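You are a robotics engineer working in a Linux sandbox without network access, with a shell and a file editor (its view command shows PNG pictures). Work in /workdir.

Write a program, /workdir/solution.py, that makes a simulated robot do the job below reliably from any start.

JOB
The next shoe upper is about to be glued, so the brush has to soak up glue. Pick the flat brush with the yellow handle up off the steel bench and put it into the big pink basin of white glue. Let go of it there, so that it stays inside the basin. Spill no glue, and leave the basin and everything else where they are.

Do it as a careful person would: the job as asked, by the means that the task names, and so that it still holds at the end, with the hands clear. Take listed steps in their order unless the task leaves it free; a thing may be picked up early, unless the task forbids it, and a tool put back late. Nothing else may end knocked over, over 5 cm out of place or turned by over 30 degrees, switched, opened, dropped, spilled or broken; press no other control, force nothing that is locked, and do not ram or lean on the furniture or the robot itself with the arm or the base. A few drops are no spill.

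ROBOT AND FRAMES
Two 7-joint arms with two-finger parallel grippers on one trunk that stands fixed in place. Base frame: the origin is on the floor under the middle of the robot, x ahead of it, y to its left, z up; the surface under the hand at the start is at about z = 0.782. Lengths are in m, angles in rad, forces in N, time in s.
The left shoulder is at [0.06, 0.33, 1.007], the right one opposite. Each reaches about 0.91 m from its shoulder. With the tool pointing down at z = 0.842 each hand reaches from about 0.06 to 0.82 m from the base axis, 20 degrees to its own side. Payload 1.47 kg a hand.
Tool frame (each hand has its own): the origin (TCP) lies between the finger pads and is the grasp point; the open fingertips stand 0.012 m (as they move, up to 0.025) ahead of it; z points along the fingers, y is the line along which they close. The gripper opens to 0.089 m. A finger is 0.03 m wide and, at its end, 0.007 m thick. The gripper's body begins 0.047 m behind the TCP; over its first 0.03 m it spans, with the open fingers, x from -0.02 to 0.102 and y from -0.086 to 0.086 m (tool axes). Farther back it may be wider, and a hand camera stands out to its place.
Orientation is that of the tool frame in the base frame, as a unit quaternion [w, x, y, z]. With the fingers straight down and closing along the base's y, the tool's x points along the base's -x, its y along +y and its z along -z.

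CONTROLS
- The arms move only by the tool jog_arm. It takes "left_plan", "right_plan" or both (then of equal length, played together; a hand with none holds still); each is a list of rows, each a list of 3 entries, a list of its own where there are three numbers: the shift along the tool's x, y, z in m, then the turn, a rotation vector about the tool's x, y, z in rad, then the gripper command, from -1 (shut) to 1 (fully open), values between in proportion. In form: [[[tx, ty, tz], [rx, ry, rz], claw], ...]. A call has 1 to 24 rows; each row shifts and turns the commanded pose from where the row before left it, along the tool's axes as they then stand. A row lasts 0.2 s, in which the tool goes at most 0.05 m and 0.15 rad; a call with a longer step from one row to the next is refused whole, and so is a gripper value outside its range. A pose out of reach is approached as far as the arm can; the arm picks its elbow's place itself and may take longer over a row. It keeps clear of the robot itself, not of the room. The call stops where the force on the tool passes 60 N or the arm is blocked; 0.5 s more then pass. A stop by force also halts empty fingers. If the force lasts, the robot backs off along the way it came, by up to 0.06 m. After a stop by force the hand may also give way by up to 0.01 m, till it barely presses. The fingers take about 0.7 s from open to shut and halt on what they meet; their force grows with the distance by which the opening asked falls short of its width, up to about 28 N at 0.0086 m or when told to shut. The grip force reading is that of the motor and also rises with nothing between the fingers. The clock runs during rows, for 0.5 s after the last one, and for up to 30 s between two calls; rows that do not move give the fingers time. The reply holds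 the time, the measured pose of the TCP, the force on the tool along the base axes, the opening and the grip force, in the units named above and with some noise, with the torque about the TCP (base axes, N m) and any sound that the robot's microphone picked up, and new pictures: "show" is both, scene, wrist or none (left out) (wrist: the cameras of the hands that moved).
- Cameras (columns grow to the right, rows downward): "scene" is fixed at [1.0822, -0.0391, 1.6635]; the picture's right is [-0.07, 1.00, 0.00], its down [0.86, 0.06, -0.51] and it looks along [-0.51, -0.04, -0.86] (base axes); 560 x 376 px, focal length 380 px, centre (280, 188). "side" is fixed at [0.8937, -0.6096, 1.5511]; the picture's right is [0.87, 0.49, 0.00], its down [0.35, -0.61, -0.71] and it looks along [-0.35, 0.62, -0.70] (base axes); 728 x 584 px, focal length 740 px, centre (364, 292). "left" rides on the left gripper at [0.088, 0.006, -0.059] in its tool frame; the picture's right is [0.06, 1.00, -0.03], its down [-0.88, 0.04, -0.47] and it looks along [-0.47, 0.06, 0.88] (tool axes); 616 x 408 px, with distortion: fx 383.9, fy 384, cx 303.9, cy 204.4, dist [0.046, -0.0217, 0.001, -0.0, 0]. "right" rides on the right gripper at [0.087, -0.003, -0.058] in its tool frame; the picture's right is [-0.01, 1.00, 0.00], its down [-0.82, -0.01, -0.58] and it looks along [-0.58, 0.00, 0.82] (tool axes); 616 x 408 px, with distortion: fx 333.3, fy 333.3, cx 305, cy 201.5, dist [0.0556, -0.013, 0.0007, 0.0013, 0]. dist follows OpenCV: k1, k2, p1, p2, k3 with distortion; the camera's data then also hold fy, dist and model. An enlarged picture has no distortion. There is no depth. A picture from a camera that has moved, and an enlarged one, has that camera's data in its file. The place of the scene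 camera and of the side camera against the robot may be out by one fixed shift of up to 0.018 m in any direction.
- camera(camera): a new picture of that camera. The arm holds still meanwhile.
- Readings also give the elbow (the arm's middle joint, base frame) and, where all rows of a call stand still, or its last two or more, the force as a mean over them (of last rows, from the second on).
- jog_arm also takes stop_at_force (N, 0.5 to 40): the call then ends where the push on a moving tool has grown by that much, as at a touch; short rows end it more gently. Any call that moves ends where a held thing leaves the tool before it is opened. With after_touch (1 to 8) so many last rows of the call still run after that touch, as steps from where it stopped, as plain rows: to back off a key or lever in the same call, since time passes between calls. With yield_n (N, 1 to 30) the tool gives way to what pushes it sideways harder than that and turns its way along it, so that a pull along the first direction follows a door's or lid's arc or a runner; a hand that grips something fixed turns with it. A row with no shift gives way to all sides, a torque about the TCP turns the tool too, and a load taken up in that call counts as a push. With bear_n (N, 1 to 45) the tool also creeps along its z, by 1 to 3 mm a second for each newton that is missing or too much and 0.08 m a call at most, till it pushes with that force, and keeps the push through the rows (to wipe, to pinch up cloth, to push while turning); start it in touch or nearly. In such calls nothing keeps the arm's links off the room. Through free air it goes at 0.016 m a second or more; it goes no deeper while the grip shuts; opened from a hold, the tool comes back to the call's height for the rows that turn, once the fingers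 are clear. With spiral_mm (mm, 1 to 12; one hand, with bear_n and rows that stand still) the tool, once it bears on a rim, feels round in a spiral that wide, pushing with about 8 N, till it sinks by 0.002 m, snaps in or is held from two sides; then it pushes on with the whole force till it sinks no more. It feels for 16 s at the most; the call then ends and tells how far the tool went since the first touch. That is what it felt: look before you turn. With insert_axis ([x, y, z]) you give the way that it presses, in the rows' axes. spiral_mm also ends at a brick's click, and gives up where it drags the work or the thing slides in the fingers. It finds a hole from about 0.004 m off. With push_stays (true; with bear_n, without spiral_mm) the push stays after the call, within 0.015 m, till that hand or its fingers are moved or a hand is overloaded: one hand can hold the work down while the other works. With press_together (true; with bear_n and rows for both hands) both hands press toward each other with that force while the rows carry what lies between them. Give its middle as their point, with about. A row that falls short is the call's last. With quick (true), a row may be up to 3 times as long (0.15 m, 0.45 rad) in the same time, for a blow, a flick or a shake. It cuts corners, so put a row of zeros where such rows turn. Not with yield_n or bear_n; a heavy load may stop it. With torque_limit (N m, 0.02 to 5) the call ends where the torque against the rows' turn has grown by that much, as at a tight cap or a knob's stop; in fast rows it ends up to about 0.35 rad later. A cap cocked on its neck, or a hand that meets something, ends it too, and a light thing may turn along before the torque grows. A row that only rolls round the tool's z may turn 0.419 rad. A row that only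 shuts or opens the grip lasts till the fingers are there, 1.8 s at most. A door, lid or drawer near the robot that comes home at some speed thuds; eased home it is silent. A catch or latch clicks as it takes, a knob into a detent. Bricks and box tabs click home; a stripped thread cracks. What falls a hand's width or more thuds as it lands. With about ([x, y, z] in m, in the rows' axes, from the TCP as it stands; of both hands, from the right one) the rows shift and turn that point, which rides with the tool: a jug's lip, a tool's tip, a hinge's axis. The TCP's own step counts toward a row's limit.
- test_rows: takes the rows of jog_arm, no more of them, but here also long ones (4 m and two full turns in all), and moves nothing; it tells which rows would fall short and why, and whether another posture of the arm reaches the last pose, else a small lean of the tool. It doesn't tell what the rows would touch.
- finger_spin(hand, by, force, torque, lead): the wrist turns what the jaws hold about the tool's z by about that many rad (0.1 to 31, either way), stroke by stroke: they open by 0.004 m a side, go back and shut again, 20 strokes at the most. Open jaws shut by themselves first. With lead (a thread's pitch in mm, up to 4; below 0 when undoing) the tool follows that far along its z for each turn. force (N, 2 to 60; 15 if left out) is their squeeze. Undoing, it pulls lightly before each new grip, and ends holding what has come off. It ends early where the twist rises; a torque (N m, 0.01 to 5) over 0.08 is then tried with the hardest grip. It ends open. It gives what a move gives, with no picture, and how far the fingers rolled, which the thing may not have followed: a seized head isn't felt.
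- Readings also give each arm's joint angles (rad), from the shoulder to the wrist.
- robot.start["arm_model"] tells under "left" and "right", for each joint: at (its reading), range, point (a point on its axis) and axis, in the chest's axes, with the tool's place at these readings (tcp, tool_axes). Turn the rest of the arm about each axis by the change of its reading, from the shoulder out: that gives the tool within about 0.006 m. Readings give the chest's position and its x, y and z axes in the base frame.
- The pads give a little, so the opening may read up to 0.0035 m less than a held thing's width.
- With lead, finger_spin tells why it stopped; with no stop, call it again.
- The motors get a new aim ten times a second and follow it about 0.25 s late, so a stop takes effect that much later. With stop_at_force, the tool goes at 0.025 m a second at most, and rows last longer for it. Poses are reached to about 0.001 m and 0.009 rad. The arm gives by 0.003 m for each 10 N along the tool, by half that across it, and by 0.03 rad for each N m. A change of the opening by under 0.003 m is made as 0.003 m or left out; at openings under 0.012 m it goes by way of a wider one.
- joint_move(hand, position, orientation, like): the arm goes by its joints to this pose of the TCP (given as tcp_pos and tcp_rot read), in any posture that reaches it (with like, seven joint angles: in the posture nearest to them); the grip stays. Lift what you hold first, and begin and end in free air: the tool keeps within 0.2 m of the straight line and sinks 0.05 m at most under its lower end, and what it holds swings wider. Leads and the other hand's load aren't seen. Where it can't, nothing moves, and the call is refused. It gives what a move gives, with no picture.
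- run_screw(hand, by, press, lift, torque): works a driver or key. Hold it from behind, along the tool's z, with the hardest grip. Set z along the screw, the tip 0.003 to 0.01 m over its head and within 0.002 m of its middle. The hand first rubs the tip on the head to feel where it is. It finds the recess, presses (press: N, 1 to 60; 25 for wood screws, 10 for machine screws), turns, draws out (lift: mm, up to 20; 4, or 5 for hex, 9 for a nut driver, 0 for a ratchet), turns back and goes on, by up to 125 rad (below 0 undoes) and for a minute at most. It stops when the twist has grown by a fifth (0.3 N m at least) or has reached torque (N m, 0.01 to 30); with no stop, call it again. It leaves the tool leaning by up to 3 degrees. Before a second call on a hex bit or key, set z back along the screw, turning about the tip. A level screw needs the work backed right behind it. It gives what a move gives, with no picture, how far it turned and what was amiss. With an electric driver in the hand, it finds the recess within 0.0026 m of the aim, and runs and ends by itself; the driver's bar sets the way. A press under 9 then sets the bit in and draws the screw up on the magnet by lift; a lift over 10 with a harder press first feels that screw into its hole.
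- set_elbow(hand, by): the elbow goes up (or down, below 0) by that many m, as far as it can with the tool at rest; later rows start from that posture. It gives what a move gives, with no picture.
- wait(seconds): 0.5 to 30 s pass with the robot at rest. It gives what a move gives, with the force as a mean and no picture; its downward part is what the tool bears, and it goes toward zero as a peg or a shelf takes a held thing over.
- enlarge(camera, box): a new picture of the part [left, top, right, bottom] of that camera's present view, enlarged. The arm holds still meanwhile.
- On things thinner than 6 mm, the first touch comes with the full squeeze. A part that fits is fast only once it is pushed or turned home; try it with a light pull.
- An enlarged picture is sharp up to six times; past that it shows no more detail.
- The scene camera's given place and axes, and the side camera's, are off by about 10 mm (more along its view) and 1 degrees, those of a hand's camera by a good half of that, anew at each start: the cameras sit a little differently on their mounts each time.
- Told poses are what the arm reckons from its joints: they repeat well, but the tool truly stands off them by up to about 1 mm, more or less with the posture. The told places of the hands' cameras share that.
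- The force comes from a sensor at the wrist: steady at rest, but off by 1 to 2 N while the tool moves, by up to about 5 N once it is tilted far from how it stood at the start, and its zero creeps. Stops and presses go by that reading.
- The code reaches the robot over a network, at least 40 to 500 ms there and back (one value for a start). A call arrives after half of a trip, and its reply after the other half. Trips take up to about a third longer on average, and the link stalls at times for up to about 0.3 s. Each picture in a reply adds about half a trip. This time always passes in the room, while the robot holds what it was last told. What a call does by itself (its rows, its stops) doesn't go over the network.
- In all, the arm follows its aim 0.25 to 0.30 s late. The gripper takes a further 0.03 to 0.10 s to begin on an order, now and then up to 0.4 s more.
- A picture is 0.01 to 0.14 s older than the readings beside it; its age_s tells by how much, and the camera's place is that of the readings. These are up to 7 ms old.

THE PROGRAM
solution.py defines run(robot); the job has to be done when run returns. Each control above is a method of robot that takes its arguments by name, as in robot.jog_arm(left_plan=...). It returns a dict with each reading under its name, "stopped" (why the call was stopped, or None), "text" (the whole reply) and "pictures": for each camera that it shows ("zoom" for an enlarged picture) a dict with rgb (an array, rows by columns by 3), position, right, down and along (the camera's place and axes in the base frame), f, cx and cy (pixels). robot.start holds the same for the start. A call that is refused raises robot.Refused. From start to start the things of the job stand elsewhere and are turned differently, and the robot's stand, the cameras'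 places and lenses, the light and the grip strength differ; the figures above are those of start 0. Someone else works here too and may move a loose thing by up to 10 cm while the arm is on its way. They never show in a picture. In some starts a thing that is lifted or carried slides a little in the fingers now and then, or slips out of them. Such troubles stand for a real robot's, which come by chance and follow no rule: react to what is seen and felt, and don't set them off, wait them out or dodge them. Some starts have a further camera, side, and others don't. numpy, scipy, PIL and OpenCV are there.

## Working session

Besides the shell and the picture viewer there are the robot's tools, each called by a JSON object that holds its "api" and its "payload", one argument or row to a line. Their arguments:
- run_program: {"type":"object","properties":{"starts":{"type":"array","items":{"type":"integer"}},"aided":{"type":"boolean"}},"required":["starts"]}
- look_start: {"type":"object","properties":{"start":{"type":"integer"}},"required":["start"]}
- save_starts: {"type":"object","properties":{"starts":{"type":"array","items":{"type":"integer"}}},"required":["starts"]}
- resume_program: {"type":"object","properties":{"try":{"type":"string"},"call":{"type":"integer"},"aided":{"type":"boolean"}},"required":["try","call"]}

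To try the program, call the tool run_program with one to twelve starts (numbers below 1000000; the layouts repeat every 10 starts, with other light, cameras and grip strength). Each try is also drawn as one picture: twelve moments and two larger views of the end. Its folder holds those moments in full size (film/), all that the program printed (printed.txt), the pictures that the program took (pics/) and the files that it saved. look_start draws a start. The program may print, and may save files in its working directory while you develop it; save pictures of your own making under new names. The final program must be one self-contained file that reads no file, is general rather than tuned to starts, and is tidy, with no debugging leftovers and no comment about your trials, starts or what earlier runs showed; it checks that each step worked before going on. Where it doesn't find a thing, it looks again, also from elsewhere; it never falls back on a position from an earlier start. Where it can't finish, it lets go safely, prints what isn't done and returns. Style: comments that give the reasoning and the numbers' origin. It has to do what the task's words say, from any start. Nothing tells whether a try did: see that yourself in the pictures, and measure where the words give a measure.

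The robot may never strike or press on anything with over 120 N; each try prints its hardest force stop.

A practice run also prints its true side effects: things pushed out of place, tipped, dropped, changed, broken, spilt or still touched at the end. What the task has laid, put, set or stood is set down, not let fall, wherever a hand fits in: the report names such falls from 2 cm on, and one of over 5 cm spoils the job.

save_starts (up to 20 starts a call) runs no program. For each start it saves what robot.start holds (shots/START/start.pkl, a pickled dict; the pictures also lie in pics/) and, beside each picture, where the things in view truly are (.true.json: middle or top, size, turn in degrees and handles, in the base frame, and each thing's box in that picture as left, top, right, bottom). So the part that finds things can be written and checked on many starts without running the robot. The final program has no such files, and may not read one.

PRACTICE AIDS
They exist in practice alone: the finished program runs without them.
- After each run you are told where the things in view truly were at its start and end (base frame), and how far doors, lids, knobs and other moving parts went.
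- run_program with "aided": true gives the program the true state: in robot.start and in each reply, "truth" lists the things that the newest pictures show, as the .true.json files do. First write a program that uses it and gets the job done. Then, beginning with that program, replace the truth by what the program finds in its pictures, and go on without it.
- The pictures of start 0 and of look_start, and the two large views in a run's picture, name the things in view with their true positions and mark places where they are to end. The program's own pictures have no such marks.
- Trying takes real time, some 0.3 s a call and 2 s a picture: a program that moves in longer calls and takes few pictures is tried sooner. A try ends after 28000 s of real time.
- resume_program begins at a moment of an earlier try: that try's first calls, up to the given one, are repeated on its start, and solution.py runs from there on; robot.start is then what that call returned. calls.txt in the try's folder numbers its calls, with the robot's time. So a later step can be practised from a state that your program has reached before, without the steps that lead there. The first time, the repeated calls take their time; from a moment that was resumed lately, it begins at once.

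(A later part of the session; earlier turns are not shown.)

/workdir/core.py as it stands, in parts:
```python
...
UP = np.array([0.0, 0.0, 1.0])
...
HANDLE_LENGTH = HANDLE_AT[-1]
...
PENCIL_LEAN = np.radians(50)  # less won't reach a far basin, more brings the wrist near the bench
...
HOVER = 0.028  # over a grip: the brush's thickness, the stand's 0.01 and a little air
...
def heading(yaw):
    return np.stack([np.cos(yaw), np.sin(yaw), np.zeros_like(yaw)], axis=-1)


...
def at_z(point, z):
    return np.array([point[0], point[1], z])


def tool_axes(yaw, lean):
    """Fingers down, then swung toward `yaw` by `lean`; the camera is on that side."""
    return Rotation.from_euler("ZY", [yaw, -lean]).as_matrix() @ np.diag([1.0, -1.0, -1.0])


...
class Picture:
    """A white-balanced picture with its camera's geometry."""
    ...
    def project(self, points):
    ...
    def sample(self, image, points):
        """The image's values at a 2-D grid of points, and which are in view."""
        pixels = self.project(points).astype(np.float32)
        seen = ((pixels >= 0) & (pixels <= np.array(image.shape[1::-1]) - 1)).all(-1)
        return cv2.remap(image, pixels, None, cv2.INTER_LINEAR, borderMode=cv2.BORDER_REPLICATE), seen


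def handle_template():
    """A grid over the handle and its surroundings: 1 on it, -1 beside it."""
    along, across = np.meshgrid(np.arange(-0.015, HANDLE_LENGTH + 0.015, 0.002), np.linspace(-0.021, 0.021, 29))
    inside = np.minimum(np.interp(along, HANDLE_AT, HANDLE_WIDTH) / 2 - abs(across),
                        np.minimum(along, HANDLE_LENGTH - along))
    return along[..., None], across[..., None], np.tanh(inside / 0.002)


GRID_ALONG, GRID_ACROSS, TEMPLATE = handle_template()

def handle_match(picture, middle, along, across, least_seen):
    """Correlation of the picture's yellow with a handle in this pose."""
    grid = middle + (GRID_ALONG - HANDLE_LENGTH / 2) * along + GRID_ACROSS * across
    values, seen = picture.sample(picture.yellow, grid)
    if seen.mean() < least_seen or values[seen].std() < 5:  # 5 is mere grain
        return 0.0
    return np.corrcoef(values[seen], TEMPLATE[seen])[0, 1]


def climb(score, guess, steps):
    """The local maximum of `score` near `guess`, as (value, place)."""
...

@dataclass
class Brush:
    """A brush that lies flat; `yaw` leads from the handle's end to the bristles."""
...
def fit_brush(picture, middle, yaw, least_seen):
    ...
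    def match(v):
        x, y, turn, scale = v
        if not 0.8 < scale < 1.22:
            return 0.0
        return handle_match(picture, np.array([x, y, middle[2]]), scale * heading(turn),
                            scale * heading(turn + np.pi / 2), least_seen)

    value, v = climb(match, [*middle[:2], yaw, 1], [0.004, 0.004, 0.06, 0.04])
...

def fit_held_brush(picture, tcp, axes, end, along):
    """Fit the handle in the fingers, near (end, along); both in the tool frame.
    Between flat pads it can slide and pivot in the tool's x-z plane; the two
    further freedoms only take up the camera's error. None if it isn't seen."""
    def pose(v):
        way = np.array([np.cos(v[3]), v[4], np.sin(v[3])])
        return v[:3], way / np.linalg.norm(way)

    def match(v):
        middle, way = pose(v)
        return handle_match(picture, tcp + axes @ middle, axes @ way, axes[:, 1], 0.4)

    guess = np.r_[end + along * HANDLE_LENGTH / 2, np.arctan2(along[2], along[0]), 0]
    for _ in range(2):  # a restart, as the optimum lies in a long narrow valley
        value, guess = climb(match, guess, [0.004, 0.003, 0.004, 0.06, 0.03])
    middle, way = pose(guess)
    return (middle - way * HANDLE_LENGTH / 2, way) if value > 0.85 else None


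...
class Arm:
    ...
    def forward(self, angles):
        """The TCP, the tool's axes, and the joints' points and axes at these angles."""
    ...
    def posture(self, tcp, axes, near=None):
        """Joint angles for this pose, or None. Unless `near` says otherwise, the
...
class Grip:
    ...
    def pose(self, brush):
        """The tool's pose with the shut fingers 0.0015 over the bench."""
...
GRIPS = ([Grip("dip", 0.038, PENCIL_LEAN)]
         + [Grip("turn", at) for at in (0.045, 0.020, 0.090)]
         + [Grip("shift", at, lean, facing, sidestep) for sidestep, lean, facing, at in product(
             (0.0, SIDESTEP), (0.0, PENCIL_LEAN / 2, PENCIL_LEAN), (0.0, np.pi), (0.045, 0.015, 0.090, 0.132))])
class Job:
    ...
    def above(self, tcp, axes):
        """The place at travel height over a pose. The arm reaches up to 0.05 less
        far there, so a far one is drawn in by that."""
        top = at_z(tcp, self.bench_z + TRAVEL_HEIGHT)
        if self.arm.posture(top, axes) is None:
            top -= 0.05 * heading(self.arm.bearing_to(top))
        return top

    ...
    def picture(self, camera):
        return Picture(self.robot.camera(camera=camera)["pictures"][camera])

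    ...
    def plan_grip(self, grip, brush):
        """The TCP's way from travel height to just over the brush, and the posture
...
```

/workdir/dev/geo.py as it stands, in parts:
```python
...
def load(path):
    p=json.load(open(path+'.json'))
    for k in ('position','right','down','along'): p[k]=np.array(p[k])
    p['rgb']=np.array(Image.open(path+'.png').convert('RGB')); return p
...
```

View /tmp/m.png

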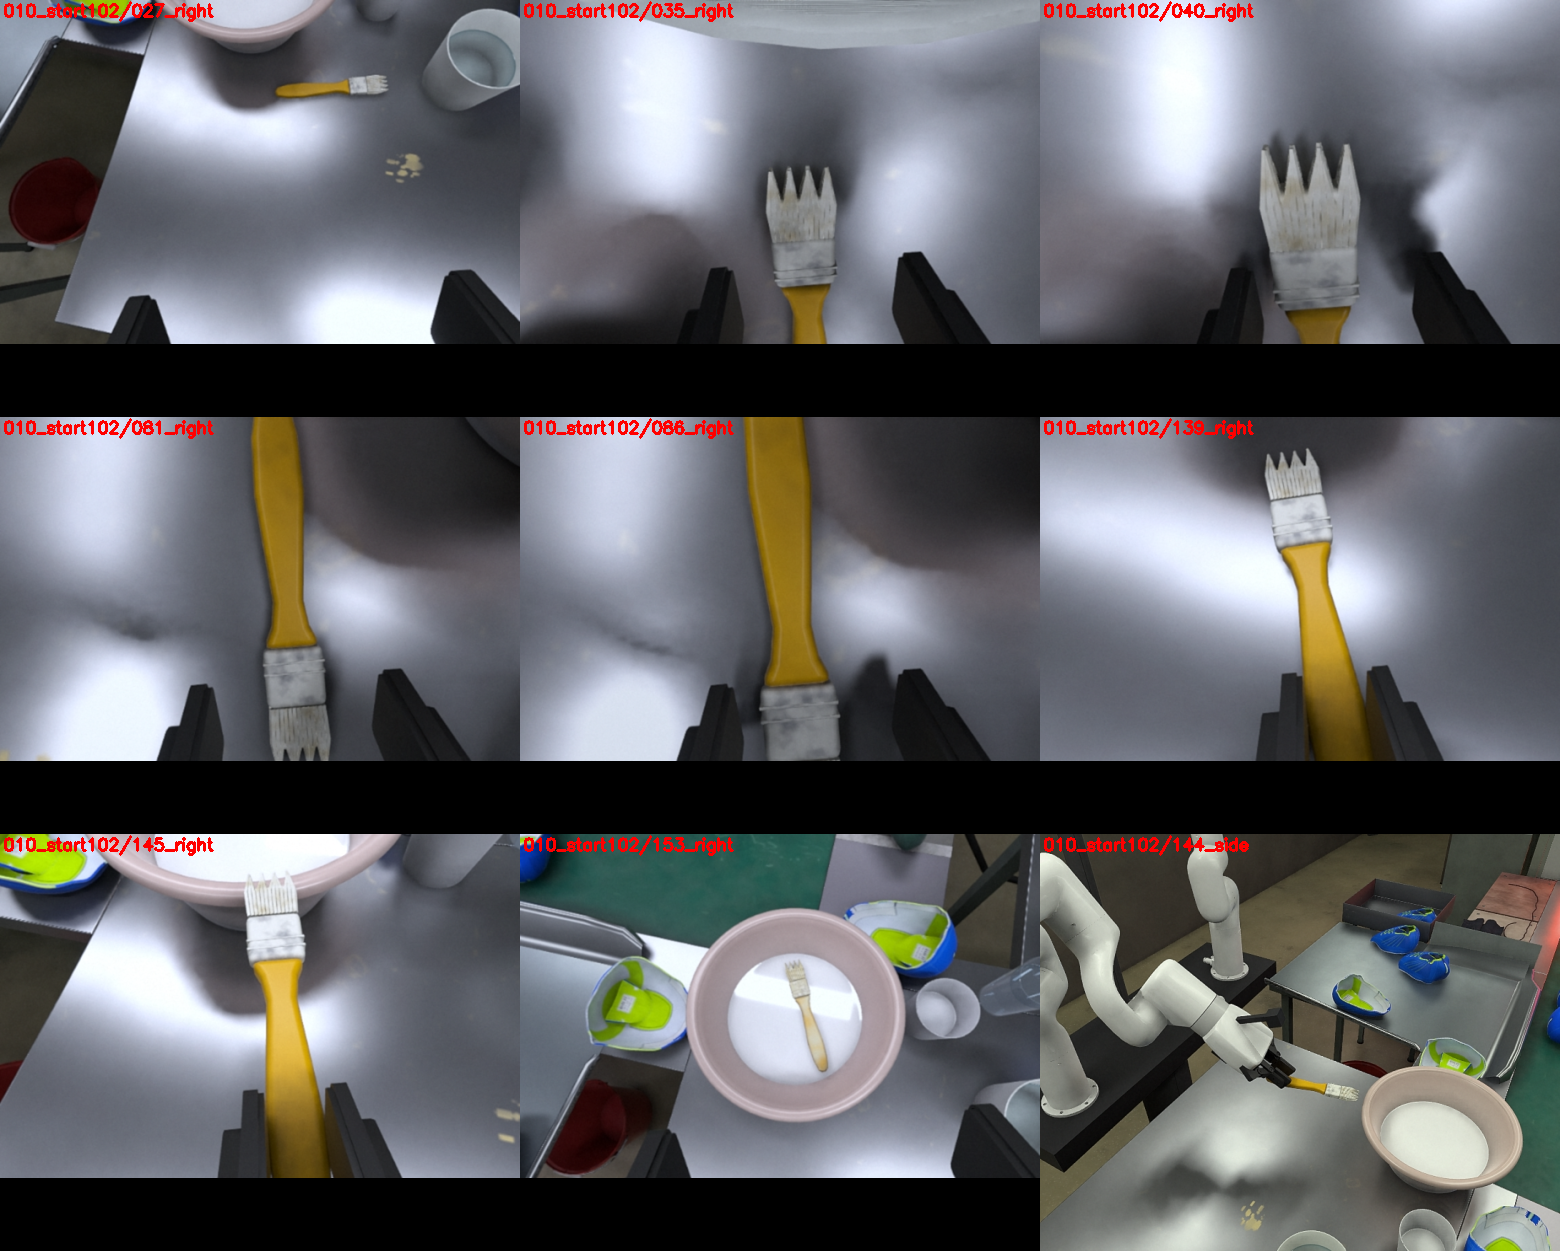

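```bash
cd /workdir && cat > dev/t107.py <<'E'
import sys,pickle; sys.path.insert(0,'.')
import numpy as np, core
from core import *
np.set_printoptions(suppress=True,precision=4,linewidth=170)
class R: start=pickle.load(open('shots/7/start.pkl','rb'))
class V:
    glue_level=0.048
    def __init__(s,c): s.c=c
    def foot(s,z): return at_z(s.c,z)
j=Job(R); j.bench_z=0.7834; j.basin_view=V((0.8731,0.0056))
print(j.arm.limits.T)
for b in (Brush(np.array([0.5595,-0.1235,0.7894]),0.3701),Brush(np.array([0.5576,-0.1253,0.7896]),0.3838),Brush(np.array([0.5787,-0.1206,0.7896]),0.368)):
    g=GRIPS[0]; tcp,axes=g.pose(b); print(j.plan_grip(g,b))
    top=j.above(tcp,axes); p=None
    for place in (tcp,tcp+HOVER*UP,(tcp+HOVER*UP+top)/2,top):
        p=j.arm.posture(place,axes,p); print('  ',place,p, j.arm.posture(place,axes))
E
python3 dev/t107.py; cat runs/010_start105/pics/*right.json | head -40; ls runs/010_start105/pics | grep right.png; cat dev/geo.py
```

```text
[[-2.9043 -1.8746 -2.9043  0.68   -2.9043 -1.5081 -2.6043]
 [ 2.9043  1.9095  2.9043  3.0091  2.9043  2.9567  2.6043]]
None
   [ 0.5872 -0.1128  0.8116] [ 0.4234  0.5266 -0.0178  2.4279  0.0372 -0.6854  0.0017] [ 0.4234  0.5266 -0.0178  2.4279  0.0372 -0.6854  0.0017]
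   [ 0.5872 -0.1128  0.8396] [ 0.4272  0.4314 -0.0207  2.4522  0.0417 -0.6148 -0.0035] [ 0.4268  0.4314 -0.0202  2.4522  0.0419 -0.6146 -0.0039]
   [ 0.5872 -0.1128  0.9165] [ 0.4524  0.1874 -0.0389  2.4757  0.0764 -0.3947 -0.0373] [ 0.4493  0.1873 -0.0352  2.4756  0.0784 -0.3945 -0.0395]
   [ 0.5872 -0.1128  0.9934] None [ 0.3642  0.006  -0.126   2.3418 -0.9529 -0.1255  0.8639]
([array([ 0.5851, -0.1142,  0.9934]), array([ 0.5851, -0.1142,  0.8398]), array([ 0.5851, -0.1142,  0.8398])], array([ 0.1763, -0.0208,  0.2296,  2.4447,  0.0805, -0.1562, -0.0624]))
   [ 0.5851 -0.1142  0.8118] [ 0.4001  0.5221 -0.0055  2.437   0.0114 -0.6903 -0.    ] [ 0.4001  0.5221 -0.0055  2.437   0.0114 -0.6903 -0.    ]
   [ 0.5851 -0.1142  0.8398] [ 0.4012  0.4263 -0.0064  2.4614  0.0128 -0.619  -0.0017] [ 0.4011  0.4262 -0.0062  2.4614  0.0129 -0.6188 -0.0018]
   [ 0.5851 -0.1142  0.9166] [ 0.4089  0.1805 -0.0118  2.4854  0.0238 -0.3972 -0.0124] [ 0.4077  0.1804 -0.0105  2.4853  0.0245 -0.397  -0.0131]
   [ 0.5851 -0.1142  0.9934] [ 0.1763 -0.0208  0.2296  2.4447  0.0805 -0.1562 -0.0624] [ 0.1653 -0.021   0.2369  2.4449  0.0619 -0.156  -0.0463]
([array([ 0.6064, -0.1099,  0.9934]), array([ 0.6064, -0.1099,  0.8398]), array([ 0.6064, -0.1099,  0.8398])], array([ 0.7568,  0.0472, -0.3702,  2.3683,  0.0204, -0.1436,  0.0044]))
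   [ 0.6064 -0.1099  0.8118] [ 0.4074  0.5548 -0.0146  2.3605  0.0264 -0.6463  0.0014] [ 0.4074  0.5548 -0.0146  2.3605  0.0264 -0.6463  0.0014]
   [ 0.6064 -0.1099  0.8398] [ 0.4102  0.4643 -0.0169  2.3841  0.0294 -0.5795 -0.0021] [ 0.4101  0.4642 -0.0169  2.384   0.0294 -0.5793 -0.0022]
   [ 0.6064 -0.1099  0.9166] [ 0.4297  0.2333 -0.0328  2.4069  0.05   -0.3715 -0.0224] [ 0.4297  0.2333 -0.0328  2.4069  0.05   -0.3714 -0.0223]
   [ 0.6064 -0.1099  0.9934] [ 0.7568  0.0472 -0.3702  2.3683  0.0204 -0.1436  0.0044] [ 0.7403  0.047  -0.3664  2.368  -0.0476 -0.1432  0.0633]
{"position": [0.2557, -0.1885, 1.2022], "right": [-0.0249, 0.9982, 0.0541], "down": [0.8381, -0.0087, 0.5455], "along": [0.5449, 0.059, -0.8365], "f": 359.2, "cx": 322.4, "cy": 202.1, "fy": 358.9, "dist": [0.0434, 0.0048, -0.0015, 0.001, 0], "model": "radial", "age_s": 0.101}{"position": [0.8062, -0.0487, 1.2757], "right": [0.3058, -0.9501, 0.0611], "down": [-0.9425, -0.3112, -0.1217], "along": [0.1346, -0.0204, -0.9907], "f": 359.2, "cx": 322.4, "cy": 202.1, "fy": 358.9, "dist": [0.0434, 0.0048, -0.0015, 0.001, 0], "model": "radial", "age_s": 0.115}{"position": [0.4977, -0.1686, 1.2282], "right": [0.2758, -0.9591, 0.0637], "down": [-0.9519, -0.2817, -0.1207], "along": [0.1337, -0.0273, -0.9907], "f": 359.2, "cx": 322.4, "cy": 202.1, "fy": 358.9, "dist": [0.0434, 0.0048, -0.0015, 0.001, 0], "model": "radial", "age_s": 0.094}{"position": [0.4863, -0.1519, 0.8938], "right": [0.169, 0.9842, 0.0531], "down": [0.8205, -0.1704, 0.5457], "along": [0.5461, -0.0486, -0.8363], "f": 359.2, "cx": 322.4, "cy": 202.1, "fy": 358.9, "dist": [0.0434, 0.0048, -0.0015, 0.001, 0], "model": "radial", "age_s": 0.1}{"position": [0.489, -0.1488, 0.8742], "right": [0.165, 0.985, 0.0516], "down": [0.8239, -0.1663, 0.5418], "along":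 [0.5422, -0.0469, -0.8389], "f": 359.2, "cx": 322.4, "cy": 202.1, "fy": 358.9, "dist": [0.0434, 0.0048, -0.0015, 0.001, 0], "model": "radial", "age_s": 0.121}{"position": [0.8063, -0.0473, 1.2755], "right": [0.3087, -0.9493, 0.0606], "down": [-0.9424, -0.3138, -0.1158], "along": [0.1289, -0.0213, -0.9914], "f": 359.2, "cx": 322.4, "cy": 202.1, "fy": 358.9, "dist": [0.0434, 0.0048, -0.0015, 0.001, 0], "model": "radial", "age_s": 0.094}{"position": [0.4969, -0.1684, 1.2356], "right": [0.2744, -0.9597, 0.0621], "down": [-0.9526, -0.28, -0.119], "along": [0.1316, -0.0266, -0.9909], "f": 359.2, "cx": 322.4, "cy": 202.1, "fy": 358.9, "dist": [0.0434, 0.0048, -0.0015, 0.001, 0], "model": "radial", "age_s": 0.09}{"position": [0.4669, -0.156, 0.9011], "right": [0.1917, 0.9799, 0.0547], "down": [0.8173, -0.1902, 0.5439], "along": [0.5433, -0.0595, -0.8374], "f": 359.2, "cx": 322.4, "cy": 202.1, "fy": 358.9, "dist": [0.0434, 0.0048, -0.0015, 0.001, 0], "model": "radial", "age_s": 0.115}{"position": [0.4651, -0.1524, 0.874], "right": [0.1916, 0.9799, 0.0551], "down": [0.8171, -0.1904, 0.5442], "along": [0.5437, -0.0592, -0.8372], "f": 359.2, "cx": 322.4, "cy": 202.1, "fy": 358.9, "dist": [0.0434, 0.0048, -0.0015, 0.001, 0], "model": "radial", "age_s": 0.1}{"position": [0.8065, -0.0479, 1.2761], "right": [0.3085, -0.9494, 0.0584], "down": [-0.9422, -0.3133, -0.1192], "along": [0.1314, -0.0182, -0.9911], "f": 359.2, "cx": 322.4, "cy": 202.1, "fy": 358.9, "dist": [0.0434, 0.0048, -0.0015, 0.001, 0], "model": "radial", "age_s": 0.118}{"position": [0.4974, -0.1685, 1.2354], "right": [0.2796, -0.9582, 0.0608], "down": [-0.9509, -0.2852, -0.1204], "along": [0.1328, -0.0241, -0.9909], "f": 359.2, "cx": 322.4, "cy": 202.1, "fy": 358.9, "dist": [0.0434, 0.0048, -0.0015, 0.001, 0], "model": "radial",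 "age_s": 0.113}{"position": [0.5577, -0.1734, 0.9533], "right": [0.29, -0.9555, 0.0553], "down": [-0.9114, -0.2933, -0.2886], "along": [0.2919, 0.0333, -0.9559], "f": 359.2, "cx": 322.4, "cy": 202.1, "fy": 358.9, "dist": [0.0434, 0.0048, -0.0015, 0.001, 0], "model": "radial", "age_s": 0.096}{"position": [0.5575, -0.1727, 0.9264], "right": [0.2898, -0.9553, 0.0578], "down": [-0.9087, -0.2937, -0.2966], "along": [0.3004, 0.0334, -0.9533], "f": 359.2, "cx": 322.4, "cy": 202.1, "fy": 358.9, "dist": [0.0434, 0.0048, -0.0015, 0.001, 0], "model": "radial", "age_s": 0.114}{"position": [0.5576, -0.1727, 0.9263], "right": [0.2897, -0.9554, 0.0578], "down": [-0.9087, -0.2935, -0.2966], "along": [0.3004, 0.0334, -0.9533], "f": 359.2, "cx": 322.4, "cy": 202.1, "fy": 358.9, "dist": [0.0434, 0.0048, -0.0015, 0.001, 0], "model": "radial", "age_s": 0.097}{"position": [0.5692, -0.1659, 1.0661], "right": [0.2689, -0.9615, 0.0575], "down": [-0.9169, -0.2737, -0.2904], "along": [0.2949, 0.0253, -0.9552], "f": 359.2, "cx": 322.4, "cy": 202.1, "fy": 358.9, "dist": [0.0434, 0.0048, -0.0015, 0.001, 0], "model": "radial", "age_s": 0.108}{"position": [0.8059, -0.0479, 1.2759], "right": [0.3055, -0.9501, 0.0622], "down": [-0.9426, -0.3111, -0.1219], "along": [0.1352, -0.0214, -0.9906], "f": 359.2, "cx": 322.4, "cy": 202.1, "fy": 358.9, "dist": [0.0434, 0.0048, -0.0015, 0.001, 0], "model": "radial", "age_s": 0.115}{"position": [0.4967, -0.1683, 1.2367], "right": [0.2786, -0.9584, 0.0624], "down": [-0.951, -0.2845, -0.1213], "along": [0.1341, -0.0257, -0.9907], "f": 359.2, "cx": 322.4, "cy": 202.1, "fy": 358.9, "dist": [0.0434, 0.0048, -0.0015, 0.001, 0], "model": "radial", "age_s": 0.098}000_right.png
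006_right.png
009_right.png
018_right.png
023_right.png
032_right.png
035_right.png
044_right.png
049_right.png
061_right.png
064_right.png
072_right.png
077_right.png
079_right.png
085_right.png
099_right.png
101_right.png
import numpy as np,cv2,json,pickle
from PIL import Image
def load(path):
    p=json.load(open(path+'.json'))
    for k in ('position','right','down','along'): p[k]=np.array(p[k])
    p['rgb']=np.array(Image.open(path+'.png').convert('RGB')); return p
def proj(p,X):
    X=np.atleast_2d(X)-p['position']
    z=X@p['along']; x=X@p['right']/z; y=X@p['down']/z
    if 'dist' in p:
        k1,k2,p1,p2,k3=p['dist']; r=x*x+y*y; g=1+k1*r+k2*r*r+k3*r**3
        x,y=x*g+2*p1*x*y+p2*(r+2*x*x), y*g+p1*(r+2*y*y)+2*p2*x*y
    return np.c_[p['f']*x+p['cx'],p.get('fy',p['f'])*y+p['cy']]
def rays(p,uv):
    uv=np.atleast_2d(uv).astype(float)
    K=np.array([[p['f'],0,p['cx']],[0,p.get('fy',p['f']),p['cy']],[0,0,1]])
    n=cv2.undistortPoints(uv.reshape(-1,1,2),K,np.array(p.get('dist',np.zeros(5)),float)).reshape(-1,2)
    return n[:,:1]*p['right']+n[:,1:]*p['down']+p['along']
def onz(p,uv,z):
    d=rays(p,uv); return p['position']+d*((z-p['position'][2])/d[:,2:])
def circ(c,r,z,n=200):
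    a=np.linspace(0,2*np.pi,n); return np.c_[c[0]+r*np.cos(a),c[1]+r*np.sin(a),np.full(n,z)]
def fitc(P):
    A=np.c_[2*P[:,:2],np.ones(len(P))]; s=np.linalg.lstsq(A,(P[:,:2]**2).sum(1),rcond=None)[0]
    return s[:2],np.sqrt(s[2]+s[0]**2+s[1]**2)
```

```bash
cd /workdir && cat > dev/tik.py <<'E'
import sys,pickle,time; sys.path.insert(0,'.')
import numpy as np, core
from core import *
np.set_printoptions(suppress=True,precision=4,linewidth=170)
class R: start=pickle.load(open('shots/7/start.pkl','rb'))
class V:
    glue_level=0.048
    def __init__(s,c): s.c=c
    def foot(s,z): return at_z(s.c,z)
j=Job(R)
ls=core.least_squares; log=[]
def test(**kw):
    def spy(*a,**k):
        k.update(kw); f=ls(*a,**k); log.append((np.linalg.norm(f.fun[:6]),f.nfev)); return f
    core.least_squares=spy; log.clear()
    rng=np.random.default_rng(0); bad=0; P=[]; t=time.time()
    for k in range(300):
        a=rng.uniform(.22,.42); j.basin_view=V(j.arm.shoulder+rng.uniform(.77,.91)*heading(a)); j.bench_z=rng.uniform(.774,.79)
        yaw=a+rng.normal()*0.03
        b=Brush(at_z(j.work_spot,j.bench_z+.006)-0.045*heading(yaw)+np.r_[rng.normal(size=2)*.005,0],yaw)
        p=j.plan_grip(GRIPS[0],b)
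        if p is None: bad+=1
        else: P.append(p[1])
    L=np.array(log); print(kw,'bad',bad,'res',np.percentile(L[:,0],[50,90,99,100]),'nfev',np.percentile(L[:,1],[50,90,99,100]),'|q3|,|q5|',np.percentile(abs(np.array(P)[:,[2,4]]),[50,90,100],axis=0).T.ravel(),time.time()-t)
test(); test(max_nfev=200); test(method='dogbox'); test(x_scale=0.1); test(x_scale=0.1,method='dogbox')
E
python3 dev/tik.py
```

```text
{} bad 13 res [0.     0.0003 0.0011 0.0041] nfev [ 8.   19.   35.01 60.  ] |q3|,|q5| [0.1768 0.5832 1.4269 0.1305 0.3526 1.9994] 6.140871286392212
{'max_nfev': 200} bad 12 res [0.     0.0003 0.0011 0.0041] nfev [ 8.   19.   35.01 79.  ] |q3|,|q5| [0.1774 0.6033 1.4269 0.1307 0.3632 1.9994] 6.188397645950317
{'method': 'dogbox'} bad 2 res [0.     0.0003 0.0009 0.0019] nfev [ 6.    8.   29.01 40.  ] |q3|,|q5| [0.1838 0.6495 1.667  0.1221 0.3056 1.9876] 3.844048261642456
{'x_scale': 0.1} bad 13 res [0.     0.0003 0.0011 0.0041] nfev [ 8.   19.   35.01 60.  ] |q3|,|q5| [0.1768 0.5832 1.4269 0.1305 0.3526 1.9994] 6.341765880584717
{'x_scale': 0.1, 'method': 'dogbox'} bad 2 res [0.     0.0003 0.0009 0.0019] nfev [ 6.    8.   29.01 40.  ] |q3|,|q5| [0.1838 0.6495 1.667  0.1221 0.3056 1.9876] 3.8172597885131836
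```

```bash
cd /workdir && sed -n 60,75p runs/010_start105/calls.txt | cut -c1-200; python3 - <<'E'
import pickle
s=pickle.load(open('/workdir/shots/7/start.pkl','rb'))
print(s['arm_model']['right']); print(s.keys()); print(s['text'][:1500])
E
```

```text
60 114.5 s jog_arm
61 119.0 s jog_arm
62 120.1 s jog_arm
63 120.5 s camera
64 122.6 s jog_arm
65 122.9 s camera
66 125.1 s jog_arm
67 127.2 s jog_arm
68 127.5 s camera
69 128.2 s camera
70 128.8 s camera
71 129.4 s test_rows
72 133.2 s jog_arm
73 135.3 s jog_arm
74 137.0 s jog_arm
75 138.9 s wait
{'at': [1.09345, -0.44052, -0.39968, 1.83225, -0.16965, 1.7181, -2.43875], 'range': [[-3.05433, 3.05433], [-2.02458, 2.05949], [-3.05433, 3.05433], [-0.05236, 3.15905], [-3.05433, 3.05433], [-1.65806, 3.10669], [-3.05433, 3.05433]], 'point': [[0.06, -0.33, 0.0], [0.06, -0.33, 0.0], [0.0026, -0.441, 0.265], [0.0408, -0.4115, 0.2857], [0.2991, -0.2093, 0.4111], [0.2991, -0.2093, 0.4111], [0.357, -0.1603, 0.314]], 'axis': [[0.0, 0.0, 1.0], [-0.8882, 0.4594, 0.0], [-0.1959, -0.3787, 0.9045], [-0.6566, 0.7358, 0.1659], [0.7543, 0.6402, 0.1457], [-0.647, 0.7625, -0.0011], [-0.0002, -0.0016, -1.0]], 'slides': [False, False, False, False, False, False, False], 'tcp': [0.357, -0.1606, 0.1643], 'tool_axes': [[-1.0, -0.0008, 0.0002], [-0.0008, 1.0, -0.0016], [-0.0002, -0.0016, -1.0]]}
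dict_keys(['stopped', 'text', 't', 'left_tcp_pos', 'left_tcp_rot', 'left_ft_force', 'left_torque', 'left_opening', 'left_grasp_force', 'left_joint angles', 'left_elbow', 'right_tcp_pos', 'right_tcp_rot', 'right_ft_force', 'right_torque', 'right_opening', 'right_grasp_force', 'right_joint angles', 'right_elbow', 'chest position', 'chest axes', 'pictures', 'arm_model'])
t: 0.0
left_tcp_pos: [0.3602, 0.1537, 1.2062]
left_tcp_rot: [0.0, 0.0, 1.0, 0.0]
left_ft_force: [0.0, 0.0, 0.0]
left_torque: [0.0, 0.0, 0.0]
left_opening: 0.0888
left_grasp_force: 0.0
left_joint angles: [0.96, -0.349, -0.307, 1.672, -0.106, 1.803, -2.496]
left_elbow: [0.042, 0.3829, 1.2991]
right_tcp_pos: [0.3572, -0.1606, 1.1712]
right_tcp_rot: [0.0, 0.0, 1.0, -0.001]
right_ft_force: [0.0, 0.0, 0.0]
right_torque: [0.0, 0.0, 0.0]
right_opening: 0.0888
right_grasp_force: 0.0
right_joint angles: [1.094, -0.44, -0.4, 1.833, -0.169, 1.717, -2.438]
right_elbow: [0.041, -0.4122, 1.2928]
chest position: [0.0001, -0.0, 1.0071]
chest axes: [[1.0, -0.0003, 0.0], [0.0003, 1.0, 0.0], [0.0, 0.0, 1.0]]
```

```bash
cd /workdir && cat > dev/tik2.py <<'E'
import sys,pickle,time; sys.path.insert(0,'.')
import numpy as np, core
from core import *
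np.set_printoptions(suppress=True,precision=3,linewidth=170)
class R: start=pickle.load(open('shots/7/start.pkl','rb'))
j=Job(R); arm=j.arm
ls=core.least_squares
core.least_squares=lambda *a,**k: ls(*a,**k,method='dogbox')
for D in (0.42,0.48,0.54,0.6,0.66,0.72):
  for lean in (50,60,65,70):
    out=[]
    for skew in (0,3,10,28):
        p=arm.posture(at_z(arm.shoulder+D*heading(.3),0.992),tool_axes(.3+np.radians(skew),np.radians(lean)))
        if p is None: out.append('None'); continue
        place,_,pts,ax=arm.forward(p); J=np.vstack([np.cross(ax,place-pts).T,0.3*ax.T])
        out.append('%s s=%.3f'%(p[[1,2,4,5]].round(2),np.linalg.svd(J)[1][-1]))
    print(D,lean,*out)
E
python3 dev/tik2.py
```

```text
0.42 50 [-0.57  0.   -0.   -0.1 ] s=0.065 [-0.57 -0.12  0.   -0.09] s=0.066 [-0.6  -0.37  0.04 -0.06] s=0.069 [-0.71 -0.7   0.31  0.15] s=0.082
0.42 60 [-0.47 -0.15  0.38 -0.48] s=0.046 [-0.45 -0.07 -0.37 -0.48] s=0.047 [-0.51 -0.56 -0.36 -0.42] s=0.053 [-0.56 -0.21  1.56  0.42] s=0.062
0.42 65 [-0.49  0.66 -0.57 -0.77] s=0.045 [-0.4   0.44 -0.57 -0.76] s=0.046 [-0.34 -0.42 -0.59 -0.67] s=0.051 [-0.54 -0.11  1.75  0.56] s=0.075
0.42 70 [-0.63  1.1  -0.56 -1.06] s=0.048 [-0.47  1.   -0.56 -1.04] s=0.045 [-0.2  -0.15 -0.59 -0.92] s=0.060 [-0.53 -0.09  1.87  0.67] s=0.085
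0.48 50 [-0.31  0.   -0.   -0.16] s=0.038 [-0.32 -0.21 -0.02 -0.16] s=0.039 [-0.38 -0.6   0.02 -0.13] s=0.047 [-0.33 -0.34  1.18  0.33] s=0.058
0.48 60 [-0.22  0.    0.   -0.51] s=0.044 [-0.22 -0.14 -0.2  -0.51] s=0.044 [-0.18 -0.36 -0.71 -0.55] s=0.041 [-0.3  -0.11  1.69  0.49] s=0.073
0.48 65 [-0.15  0.    0.   -0.7 ] s=0.056 [-0.14 -0.08 -0.18 -0.7 ] s=0.056 [-0.11 -0.22 -0.59 -0.73] s=0.056 [-0.3  -0.07  1.84  0.58] s=0.082
0.48 70 [-0.06  0.    0.   -0.88] s=0.069 [-0.05 -0.05 -0.16 -0.89] s=0.069 [-0.02 -0.14 -0.51 -0.91] s=0.070 [-0.29 -0.06  1.96  0.68] s=0.092
0.54 50 [-0.1   0.    0.   -0.17] s=0.013 [-0.12 -0.55 -0.06 -0.17] s=0.016 [-0.24 -1.09  0.07 -0.14] s=0.036 [-0.1  -0.11  1.3   0.42] s=0.069
0.54 60 [-0.03  0.    0.   -0.5 ] s=0.040 [-0.02 -0.06 -0.24 -0.5 ] s=0.040 [ 0.02 -0.1  -0.74 -0.55] s=0.041 [-0.1  -0.07  1.72  0.5 ] s=0.077
0.54 65 [ 0.03  0.    0.   -0.67] s=0.057 [ 0.03 -0.03 -0.18 -0.67] s=0.057 [ 0.06 -0.06 -0.57 -0.7 ] s=0.057 [-0.09 -0.06  1.87  0.58] s=0.085
0.54 70 [ 0.1   0.    0.   -0.84] s=0.073 [ 0.1  -0.01 -0.15 -0.84] s=0.073 [ 0.13 -0.02 -0.48 -0.85] s=0.073 [-0.09 -0.07  2.    0.67] s=0.094
0.6 50 [ 0.08 -0.01 -0.   -0.14] s=0.010 [ 0.1   0.67  0.03 -0.14] s=0.014 [ 0.23  1.21 -0.11 -0.11] s=0.041 [0.09 0.06 1.26 0.42] s=0.071
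0.6 60 [ 0.14 -0.    0.   -0.45] s=0.040 [ 0.14  0.06 -0.22 -0.46] s=0.040 [ 0.18  0.17 -0.71 -0.48] s=0.038 [ 0.09 -0.01  1.69  0.49] s=0.077
0.6 65 [ 0.19 -0.    0.   -0.61] s=0.058 [ 0.19  0.03 -0.17 -0.61] s=0.057 [ 0.22  0.11 -0.55 -0.63] s=0.055 [ 0.09 -0.05  1.86  0.56] s=0.084
0.6 70 [ 0.25 -0.    0.   -0.77] s=0.074 [ 0.25  0.03 -0.14 -0.77] s=0.074 [ 0.27  0.09 -0.45 -0.77] s=0.072 [ 0.84  1.29 -0.63 -0.34] s=0.081
0.66 50 [ 0.25 -0.   -0.   -0.08] s=0.031 [ 0.26  0.24  0.05 -0.08] s=0.033 [ 0.32  0.69  0.14 -0.05] s=0.045 [0.28 0.33 1.07 0.37] s=0.067
0.66 60 [ 0.3  -0.    0.   -0.38] s=0.043 [ 0.3   0.14 -0.16 -0.38] s=0.043 [ 0.37  0.52 -0.44 -0.35] s=0.044 [ 0.76  1.26 -0.2  -0.07] s=0.115
0.66 65 [ 0.34 -0.    0.   -0.53] s=0.058 [ 0.34  0.08 -0.15 -0.53] s=0.058 [ 0.38  0.3  -0.48 -0.52] s=0.053 [ 0.85  1.26 -0.35 -0.16] s=0.104
0.66 70 [ 0.39 -0.    0.   -0.68] s=0.073 [ 0.39  0.06 -0.13 -0.68] s=0.073 [ 0.42  0.2  -0.43 -0.67] s=0.068 [ 0.93  1.24 -0.5  -0.26] s=0.091
0.72 50 [ 0.43 -0.   -0.    0.  ] s=0.053 [0.43 0.14 0.04 0.01] s=0.054 [0.46 0.43 0.14 0.04] s=0.060 [0.55 0.7  0.48 0.27] s=0.076
0.72 60 [ 0.46 -0.    0.   -0.29] s=0.051 [ 0.47  0.16 -0.09 -0.29] s=0.051 [ 0.53  0.54 -0.22 -0.25] s=0.059 [ 0.81  1.11 -0.05  0.02] s=0.113
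0.72 65 [ 0.49 -0.    0.   -0.44] s=0.060 [ 0.5   0.12 -0.12 -0.43] s=0.059 [ 0.55  0.44 -0.35 -0.4 ] s=0.059 [ 0.92  1.17 -0.21 -0.08] s=0.112
0.72 70 [ 0.54 -0.    0.   -0.58] s=0.071 [ 0.54  0.09 -0.12 -0.58] s=0.071 [ 0.58  0.32 -0.39 -0.55] s=0.066 [ 1.02  1.2  -0.36 -0.16] s=0.101
```

```bash
cd /workdir && cat > dev/theld.py <<'E'
import sys,re,glob,json; sys.path.insert(0,'.'); sys.path.insert(0,'dev')
import numpy as np, core, geo
from core import *
from numpy import array
np.set_printoptions(suppress=True,precision=4,linewidth=170)
def cases(pat='runs/010_*'):
  for d in sorted(glob.glob(pat)):
    L=open(d+'/printed.txt').read().split('\n')
    tcp=np.array(eval(re.search(r'\[.*?\]',L[0]).group()))
    c0=geo.load(d+'/pics/000_right'); A=np.diag([-1.,1,-1])
    fs=sorted(glob.glob(d+'/pics/*_right.png')); P=[geo.load(f[:-4]) for f in fs]
    ks=[k for k in range(2,len(P)) if abs(P[k]['position'][2]-P[k-1]['position'][2]-0.14)<0.006 and abs(P[k-1]['position'][2]-P[k-2]['position'][2])<0.003]
    H=[i for i,l in enumerate(L) if l.startswith('HELD')]
    for k,h in zip(ks,H):
        end=np.array([float(x) for x in re.search(r'\[(.*?)\]',L[h]).group(1).split()])
        pics=[]
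        for p in P[k-1:k+1]:
            p=dict(p); p['position']=A@(c0['position']-tcp)
            for n in('right','down','along'): p[n]=A@c0[n]
            pics.append(p)
        tr=[l for l in L[:h] if 'truth' in l][-1]
        yield d,end,pics,tr.strip()[20:58]
along=np.array([np.cos(PENCIL_LEAN),0,np.sin(PENCIL_LEAN)]); nrm=np.array([-along[2],0,along[0]])
def desc(a,b):
    ang=lambda w:np.degrees(np.arctan2(w[2],w[0]))
    d=(b[0]+b[1]*.038)-(a[0]+a[1]*.038)
    return 'abs %5.1f droop %5.1f slide %5.1f sink %5.1f'%(ang(a[1])-50,ang(b[1])-ang(a[1]),1e3*d@along,1e3*d@nrm)
def fit2(picture,end,along):
    at=0.038; pin=end+at*along
    def pose(v):
        way=np.array([np.cos(v[2]),v[3],np.sin(v[2])]); way/=np.linalg.norm(way)
        return pin+(0,v[1],0)+(v[0]-at)*way,way
    def match(v):
        e,w=pose(v); return handle_match(picture,e+w*HANDLE_LENGTH/2,w,np.array([0,1.,0]),0.4)
    g=[0,0,np.arctan2(along[2],along[0]),along[1]]
    for _ in range(2): val,g=climb(match,g,[.004,.003,.06,.03])
    return (*pose(g),val)
if __name__=='__main__':
  for d,end,pics,tr in cases(*sys.argv[1:]):
    a,b=map(Picture,pics); Z=np.zeros(3);I=np.eye(3)
    f=fit_held_brush(a,Z,I,end,along); g=fit_held_brush(b,Z,I,*f)
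    f2=fit2(a,end,along); g2=fit2(b,end,along)
    print(d[-3:],tr,'|',desc(f,g),'|',desc(f2,g2),round(f2[2],3),round(g2[2],3))
E
python3 dev/theld.py; P=runs/010_start105/pics; Q=runs/010_start108/pics; ls $Q | grep right.png | tr '\n' ' '
```

```text
100  [0.601, -0.122, 0.928], 19.0, 0), ('p | abs   0.9 droop  -0.2 slide  -0.1 sink   0.1 | abs   1.8 droop  -0.0 slide   0.0 sink   0.0 0.89 0.889
101  [0.654, -0.143, 0.92], 17.0, 1), ('pi | abs   1.3 droop  -0.3 slide  -0.0 sink   0.5 | abs   3.7 droop  -0.0 slide  -0.1 sink  -0.0 0.92 0.911
102  [0.629, -0.193, 0.927], 14.0, 2), ('p | abs   0.8 droop   0.2 slide   0.0 sink  -0.7 | abs   0.9 droop  -5.0 slide  -3.7 sink   0.3 0.92 0.909
103  [0.61, -0.185, 0.921], 12.0, 0), ('pi | abs   0.3 droop  -0.5 slide  -1.3 sink  -1.7 | abs   4.9 droop  -5.4 slide  -4.6 sink  -0.5 0.912 0.903
104  [0.581, -0.175, 0.929], 14.0, 0), ('p | abs  -1.0 droop  -1.2 slide  -1.9 sink  -1.8 | abs  -2.6 droop   2.0 slide   1.6 sink  -0.0 0.906 0.904
105  [0.611, -0.159, 0.934], 19.0, 1), ('p | abs   1.3 droop  -6.3 slide  -3.2 sink   2.1 | abs   4.6 droop  -2.6 slide  -2.2 sink  -0.1 0.899 0.894
106  [0.627, -0.136, 0.921], 19.0, 0), ('p | abs   0.4 droop  -2.7 slide  -0.8 sink   2.0 | abs   6.2 droop  -1.9 slide  -1.8 sink  -0.2 0.898 0.895
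107  [0.648, -0.087, 0.929], 23.0, 0), ('p | abs   0.8 droop  -2.1 slide  -0.8 sink   1.5 | abs   5.6 droop  -2.6 slide  -2.6 sink  -0.3 0.901 0.89
108  [0.671, -0.087, 0.923], 20.0, 1), ('p | abs   1.0 droop  -9.6 slide  -4.7 sink   3.1 | abs   8.1 droop  -0.3 slide  -0.2 sink  -0.0 0.89 0.876
109  [0.604, -0.107, 0.935], 22.0, 0), ('p | abs   0.5 droop  -1.5 slide  -0.8 sink   0.7 | abs   2.7 droop  -1.6 slide  -1.3 sink  -0.1 0.903 0.897
000_right.png 006_right.png 009_right.png 018_right.png 023_right.png 036_right.png 039_right.png 047_right.png 052_right.png 054_right.png 060_right.png 075_right.png 078_right.png 
```

```bash
cd /workdir && python3 - <<'E'
s=open('core.py').read()
def rep(a,b):
    global s
    assert s.count(a)==1,(s.count(a),a)
    s=s.replace(a,b)

rep('''np.arange(-0.015, HANDLE_LENGTH + 0.015, 0.002), np.linspace(-0.021, 0.021, 29))''',
    '''np.arange(-0.015, HANDLE_LENGTH + 0.015, 0.001), np.linspace(-0.021, 0.021, 43))''')
rep('''def handle_match(picture, middle, along, across, least_seen):
    """Correlation of the picture's yellow with a handle in this pose."""
    grid = middle + (GRID_ALONG - HANDLE_LENGTH / 2) * along + GRID_ACROSS * across
    values, seen = picture.sample(picture.yellow, grid)
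    if seen.mean() < least_seen or values[seen].std() < 5:  # 5 is mere grain
        return 0.0
    return np.corrcoef(values[seen], TEMPLATE[seen])[0, 1]
''','''def handle_view(picture, middle, along, across):
    """The picture's yellow on the template's grid in this pose; NaN out of view."""
    grid = middle + (GRID_ALONG - HANDLE_LENGTH / 2) * along + GRID_ACROSS * across
    values, seen = picture.sample(picture.yellow, grid)
    return np.where(seen, values, np.nan)


def likeness(view, template, least_seen):
    """The correlation of two such grids, if they have this share in common."""
    seen = ~np.isnan(view + template)
    if seen.mean() < least_seen or view[seen].std() < 5:  # 5 is mere grain
        return 0.0
    return np.corrcoef(view[seen], template[seen])[0, 1]
''')
rep('''        return handle_match(picture, np.array([x, y, middle[2]]), scale * heading(turn),
                            scale * heading(turn + np.pi / 2), least_seen)
''','''        view = handle_view(picture, at_z((x, y), middle[2]), scale * heading(turn), scale * heading(turn + np.pi / 2))
        return likeness(view, TEMPLATE, least_seen)
''')
a=s.index('def fit_held_brush'); b=s.index('@dataclass\nclass BasinView')
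s=s[:a]+'''class HeldBrush:
    """The brush in the fingers: its handle's `end` and its direction `along`, in
    the tool frame. A slide is measured against the hand camera's view of the
    fresh grip, which leaves out the camera's own error."""

    def __init__(self, picture, arm, end, along):
        self.arm, self.end, self.along = arm, end, along
        self.first_view = self.view(picture, end + along * HANDLE_LENGTH / 2, along)

    def view(self, picture, middle, along):
        axes = self.arm.axes
        return handle_view(picture, self.arm.tcp + axes @ middle, axes @ along, axes[:, 1] - along[1] * axes @ along)

    def follow(self, picture):
        """Take over how it sits now. False if it is gone, or has slid or tipped
        so far that the fingers are off the belly or the tip would meet the rim."""
        def pose(v):
            way = np.array([np.cos(v[3]), v[4], np.sin(v[3])])
            return v[:3], way / np.linalg.norm(way)

        guess = np.r_[self.end + self.along * HANDLE_LENGTH / 2, self.lean, self.along[1]]
        for _ in range(2):  # a restart, as the optimum lies in a long narrow valley
            match, guess = climb(lambda v: likeness(self.view(picture, *pose(v)), self.first_view, 0.3),
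                                 guess, [0.004, 0.003, 0.004, 0.06, 0.03])
        middle, along = pose(guess)
        end = middle - along * HANDLE_LENGTH / 2
        print("HELD", match, end - self.end, np.degrees(guess[3] - self.lean), np.degrees(guess[4]))
        fits = match > 0.85 and along @ self.along > np.cos(np.radians(20)) and np.linalg.norm(end - self.end) < 0.025
        self.end, self.along = end, along
        return fits

    @property
    def lean(self):
        """The hand's lean at which the brush is level."""
        return np.arctan2(self.along[2], self.along[0])


'''+s[b:]
open('core.py','w').write(s)
E
cat > dev/theld2.py <<'E'
import sys,time; sys.path.insert(0,'dev'); sys.path.insert(0,'.')
from theld import *
class A: tcp=np.zeros(3); axes=np.eye(3)
rng=np.random.default_rng(0)
for d,end,pics,tr in cases(*sys.argv[1:]):
    a,b=map(Picture,pics); print(d[-3:],tr)
    t=time.time(); h=HeldBrush(a,A,end,along); h.follow(b)
    for k in range(2):
        dr=np.radians(rng.uniform(-5,18)); sl=rng.uniform(-.015,.015); w=np.array([np.cos(PENCIL_LEAN+dr),0,np.sin(PENCIL_LEAN+dr)]); e=end+.038*along+(sl-.038)*w
        q=lambda e,w:np.float32(b.project(np.array([e+u*w+(0,v,0) for u in(.05,.12) for v in(-.015,.015)])))
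        p=dict(pics[1]); p['rgb']=cv2.warpPerspective(p['rgb'],cv2.getPerspectiveTransform(q(end,along),q(e,w)),p['rgb'].shape[1::-1],borderMode=cv2.BORDER_REPLICATE)
        print('    want',e-end,round(np.degrees(dr),1),end=' '); HeldBrush(a,A,end,along).follow(Picture(p))
print(time.time()-t)
E
python3 dev/theld2.py
```

```text
100  [0.601, -0.122, 0.928], 19.0, 0), ('p
HELD 0.9955841204680155 [-0.0001  0.     -0.0012] -0.46480663459902694 -0.052890196357096304
    want [ 0.0017  0.     -0.0096] 9.7 HELD 0.9957445640685139 [ 0.0024  0.0001 -0.0117] 9.464344753352828 -0.06444323651774267
    want [-0.0121  0.     -0.0086] -4.1 HELD 0.995808835767772 [-0.0124  0.     -0.0097] -5.037303484223041 -0.04351820348742169
101  [0.654, -0.143, 0.92], 17.0, 1), ('pi
HELD 0.9969563878716721 [-0.0001  0.     -0.0014] -0.6131578485824428 -0.027126992148242962
    want [0.0131 0.     0.0061] 13.7 HELD 0.997049166286558 [0.014  0.     0.0038] 13.778116938248525 -0.03449802862399345
    want [0.0084 0.     0.0025] 9.0 HELD 0.9970472065726592 [0.0088 0.     0.0004] 8.745825545199171 -0.020171648459199772
102  [0.629, -0.193, 0.927], 14.0, 2), ('p
HELD 0.9955213886085582 [ 0.0035 -0.0032 -0.0027] 1.7263943297891362 4.53476597023536
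    want [0.011  0.     0.0081] 7.5 HELD 0.995847356884876 [ 0.0144 -0.0032  0.0058] 8.978999849979289 4.516403385043243
    want [ 0.001   0.     -0.0184] 13.8 HELD 0.9962091644238864 [ 0.0048 -0.0032 -0.0205] 15.234361572252032 4.527418138577686
103  [0.61, -0.185, 0.921], 12.0, 0), ('pi
HELD 0.9971307068925302 [-0.0008  0.0001 -0.0004] -0.9272846918974625 -0.0750032874970826
    want [ 0.0022  0.     -0.0179] 14.7 HELD 0.9972710780369075 [ 0.0025  0.0001 -0.0192] 14.413384213773321 -0.10231277678380865
    want [ 0.0019  0.     -0.0129] 11.8 HELD 0.9972575611060384 [ 0.002   0.0001 -0.0143] 11.372920005002776 -0.0795496727798964
104  [0.581, -0.175, 0.929], 14.0, 0), ('p
HELD 0.9958614465510354 [ 0.0004 -0.     -0.0025] -0.5291112358044872 -0.06607086839011528
    want [ 0.0088  0.     -0.0042] 14.9 HELD 0.9960635506351078 [ 0.0096 -0.     -0.007 ] 14.513477013052732 -0.0548664343241557
    want [-0.0005  0.     -0.0026] 1.9 HELD 0.9960449148091295 [-0.0001 -0.     -0.0051] 1.3285099675468401 -0.07198036709521952
105  [0.611, -0.159, 0.934], 19.0, 1), ('p
HELD 0.997130558068332 [-0.0008 -0.     -0.0006] -1.095208750866994 -0.030017764958994605
    want [-0.01    0.     -0.0061] -4.3 HELD 0.997547209426903 [-0.0116  0.0001 -0.006 ] -6.449106936932653 -0.09271069092184003
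    want [ 0.0078  0.     -0.0001] 10.4 HELD 0.9970903882828704 [ 0.0079 -0.0001 -0.0014] 10.057979348629162 0.016297567520351827
106  [0.627, -0.136, 0.921], 19.0, 0), ('p
HELD 0.9985541782636383 [-0.0002 -0.     -0.0006] -0.40865187725612334 -0.029154647501631912
    want [ 0.0032  0.     -0.0065] 9.2 HELD 0.9986067961722879 [ 0.0037 -0.     -0.0078] 9.166197220501607 -0.023171154375683952
    want [0.0156 0.     0.0073] 17.9 HELD 0.998523453809062 [ 0.0164 -0.      0.0059] 18.15732655539994 -0.03808157361889963
107  [0.648, -0.087, 0.929], 23.0, 0), ('p
HELD 0.9972379126083337 [-0.0003 -0.     -0.0007] -0.4782402934098226 -0.025432668265903412
    want [ 0.0081  0.     -0.0001] 10.8 HELD 0.9972458276439422 [ 0.0087 -0.0001 -0.0013] 10.8829640520042 0.010831780869812166
    want [ 0.0043  0.     -0.007 ] 10.8 HELD 0.997366058861554 [ 0.0049 -0.0001 -0.0083] 10.856466116801762 0.0025356000123943423
108  [0.671, -0.087, 0.923], 20.0, 1), ('p
HELD 0.9968383778094076 [-0.0008  0.0001 -0.0002] -0.8839167179067084 -0.05793200478051452
    want [0.0035 0.     0.0058] -1.9 HELD 0.9968601248425318 [0.0027 0.0001 0.0056] -2.770023083824977 -0.06568331184203711
    want [ 0.0007  0.     -0.0076] 7.1 HELD 0.9968348091132473 [ 0.0006  0.0002 -0.0085] 6.629357302287057 -0.08748197513720223
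109  [0.604, -0.107, 0.935], 22.0, 0), ('p
HELD 0.9969448207629544 [-0.0007  0.0001 -0.0004] -0.8124472805512077 -0.05013979492565341
    want [0.0098 0.     0.0072] 6.2 HELD 0.9968922665610159 [0.0099 0.0001 0.0063] 6.078393901378018 -0.0695401382171061
    want [ 0.0076  0.     -0.0096] 16.5 HELD 0.9970516165133253 [ 0.0082  0.0001 -0.0111] 16.471261825515818 -0.053349104655712264
0.4953782558441162
```

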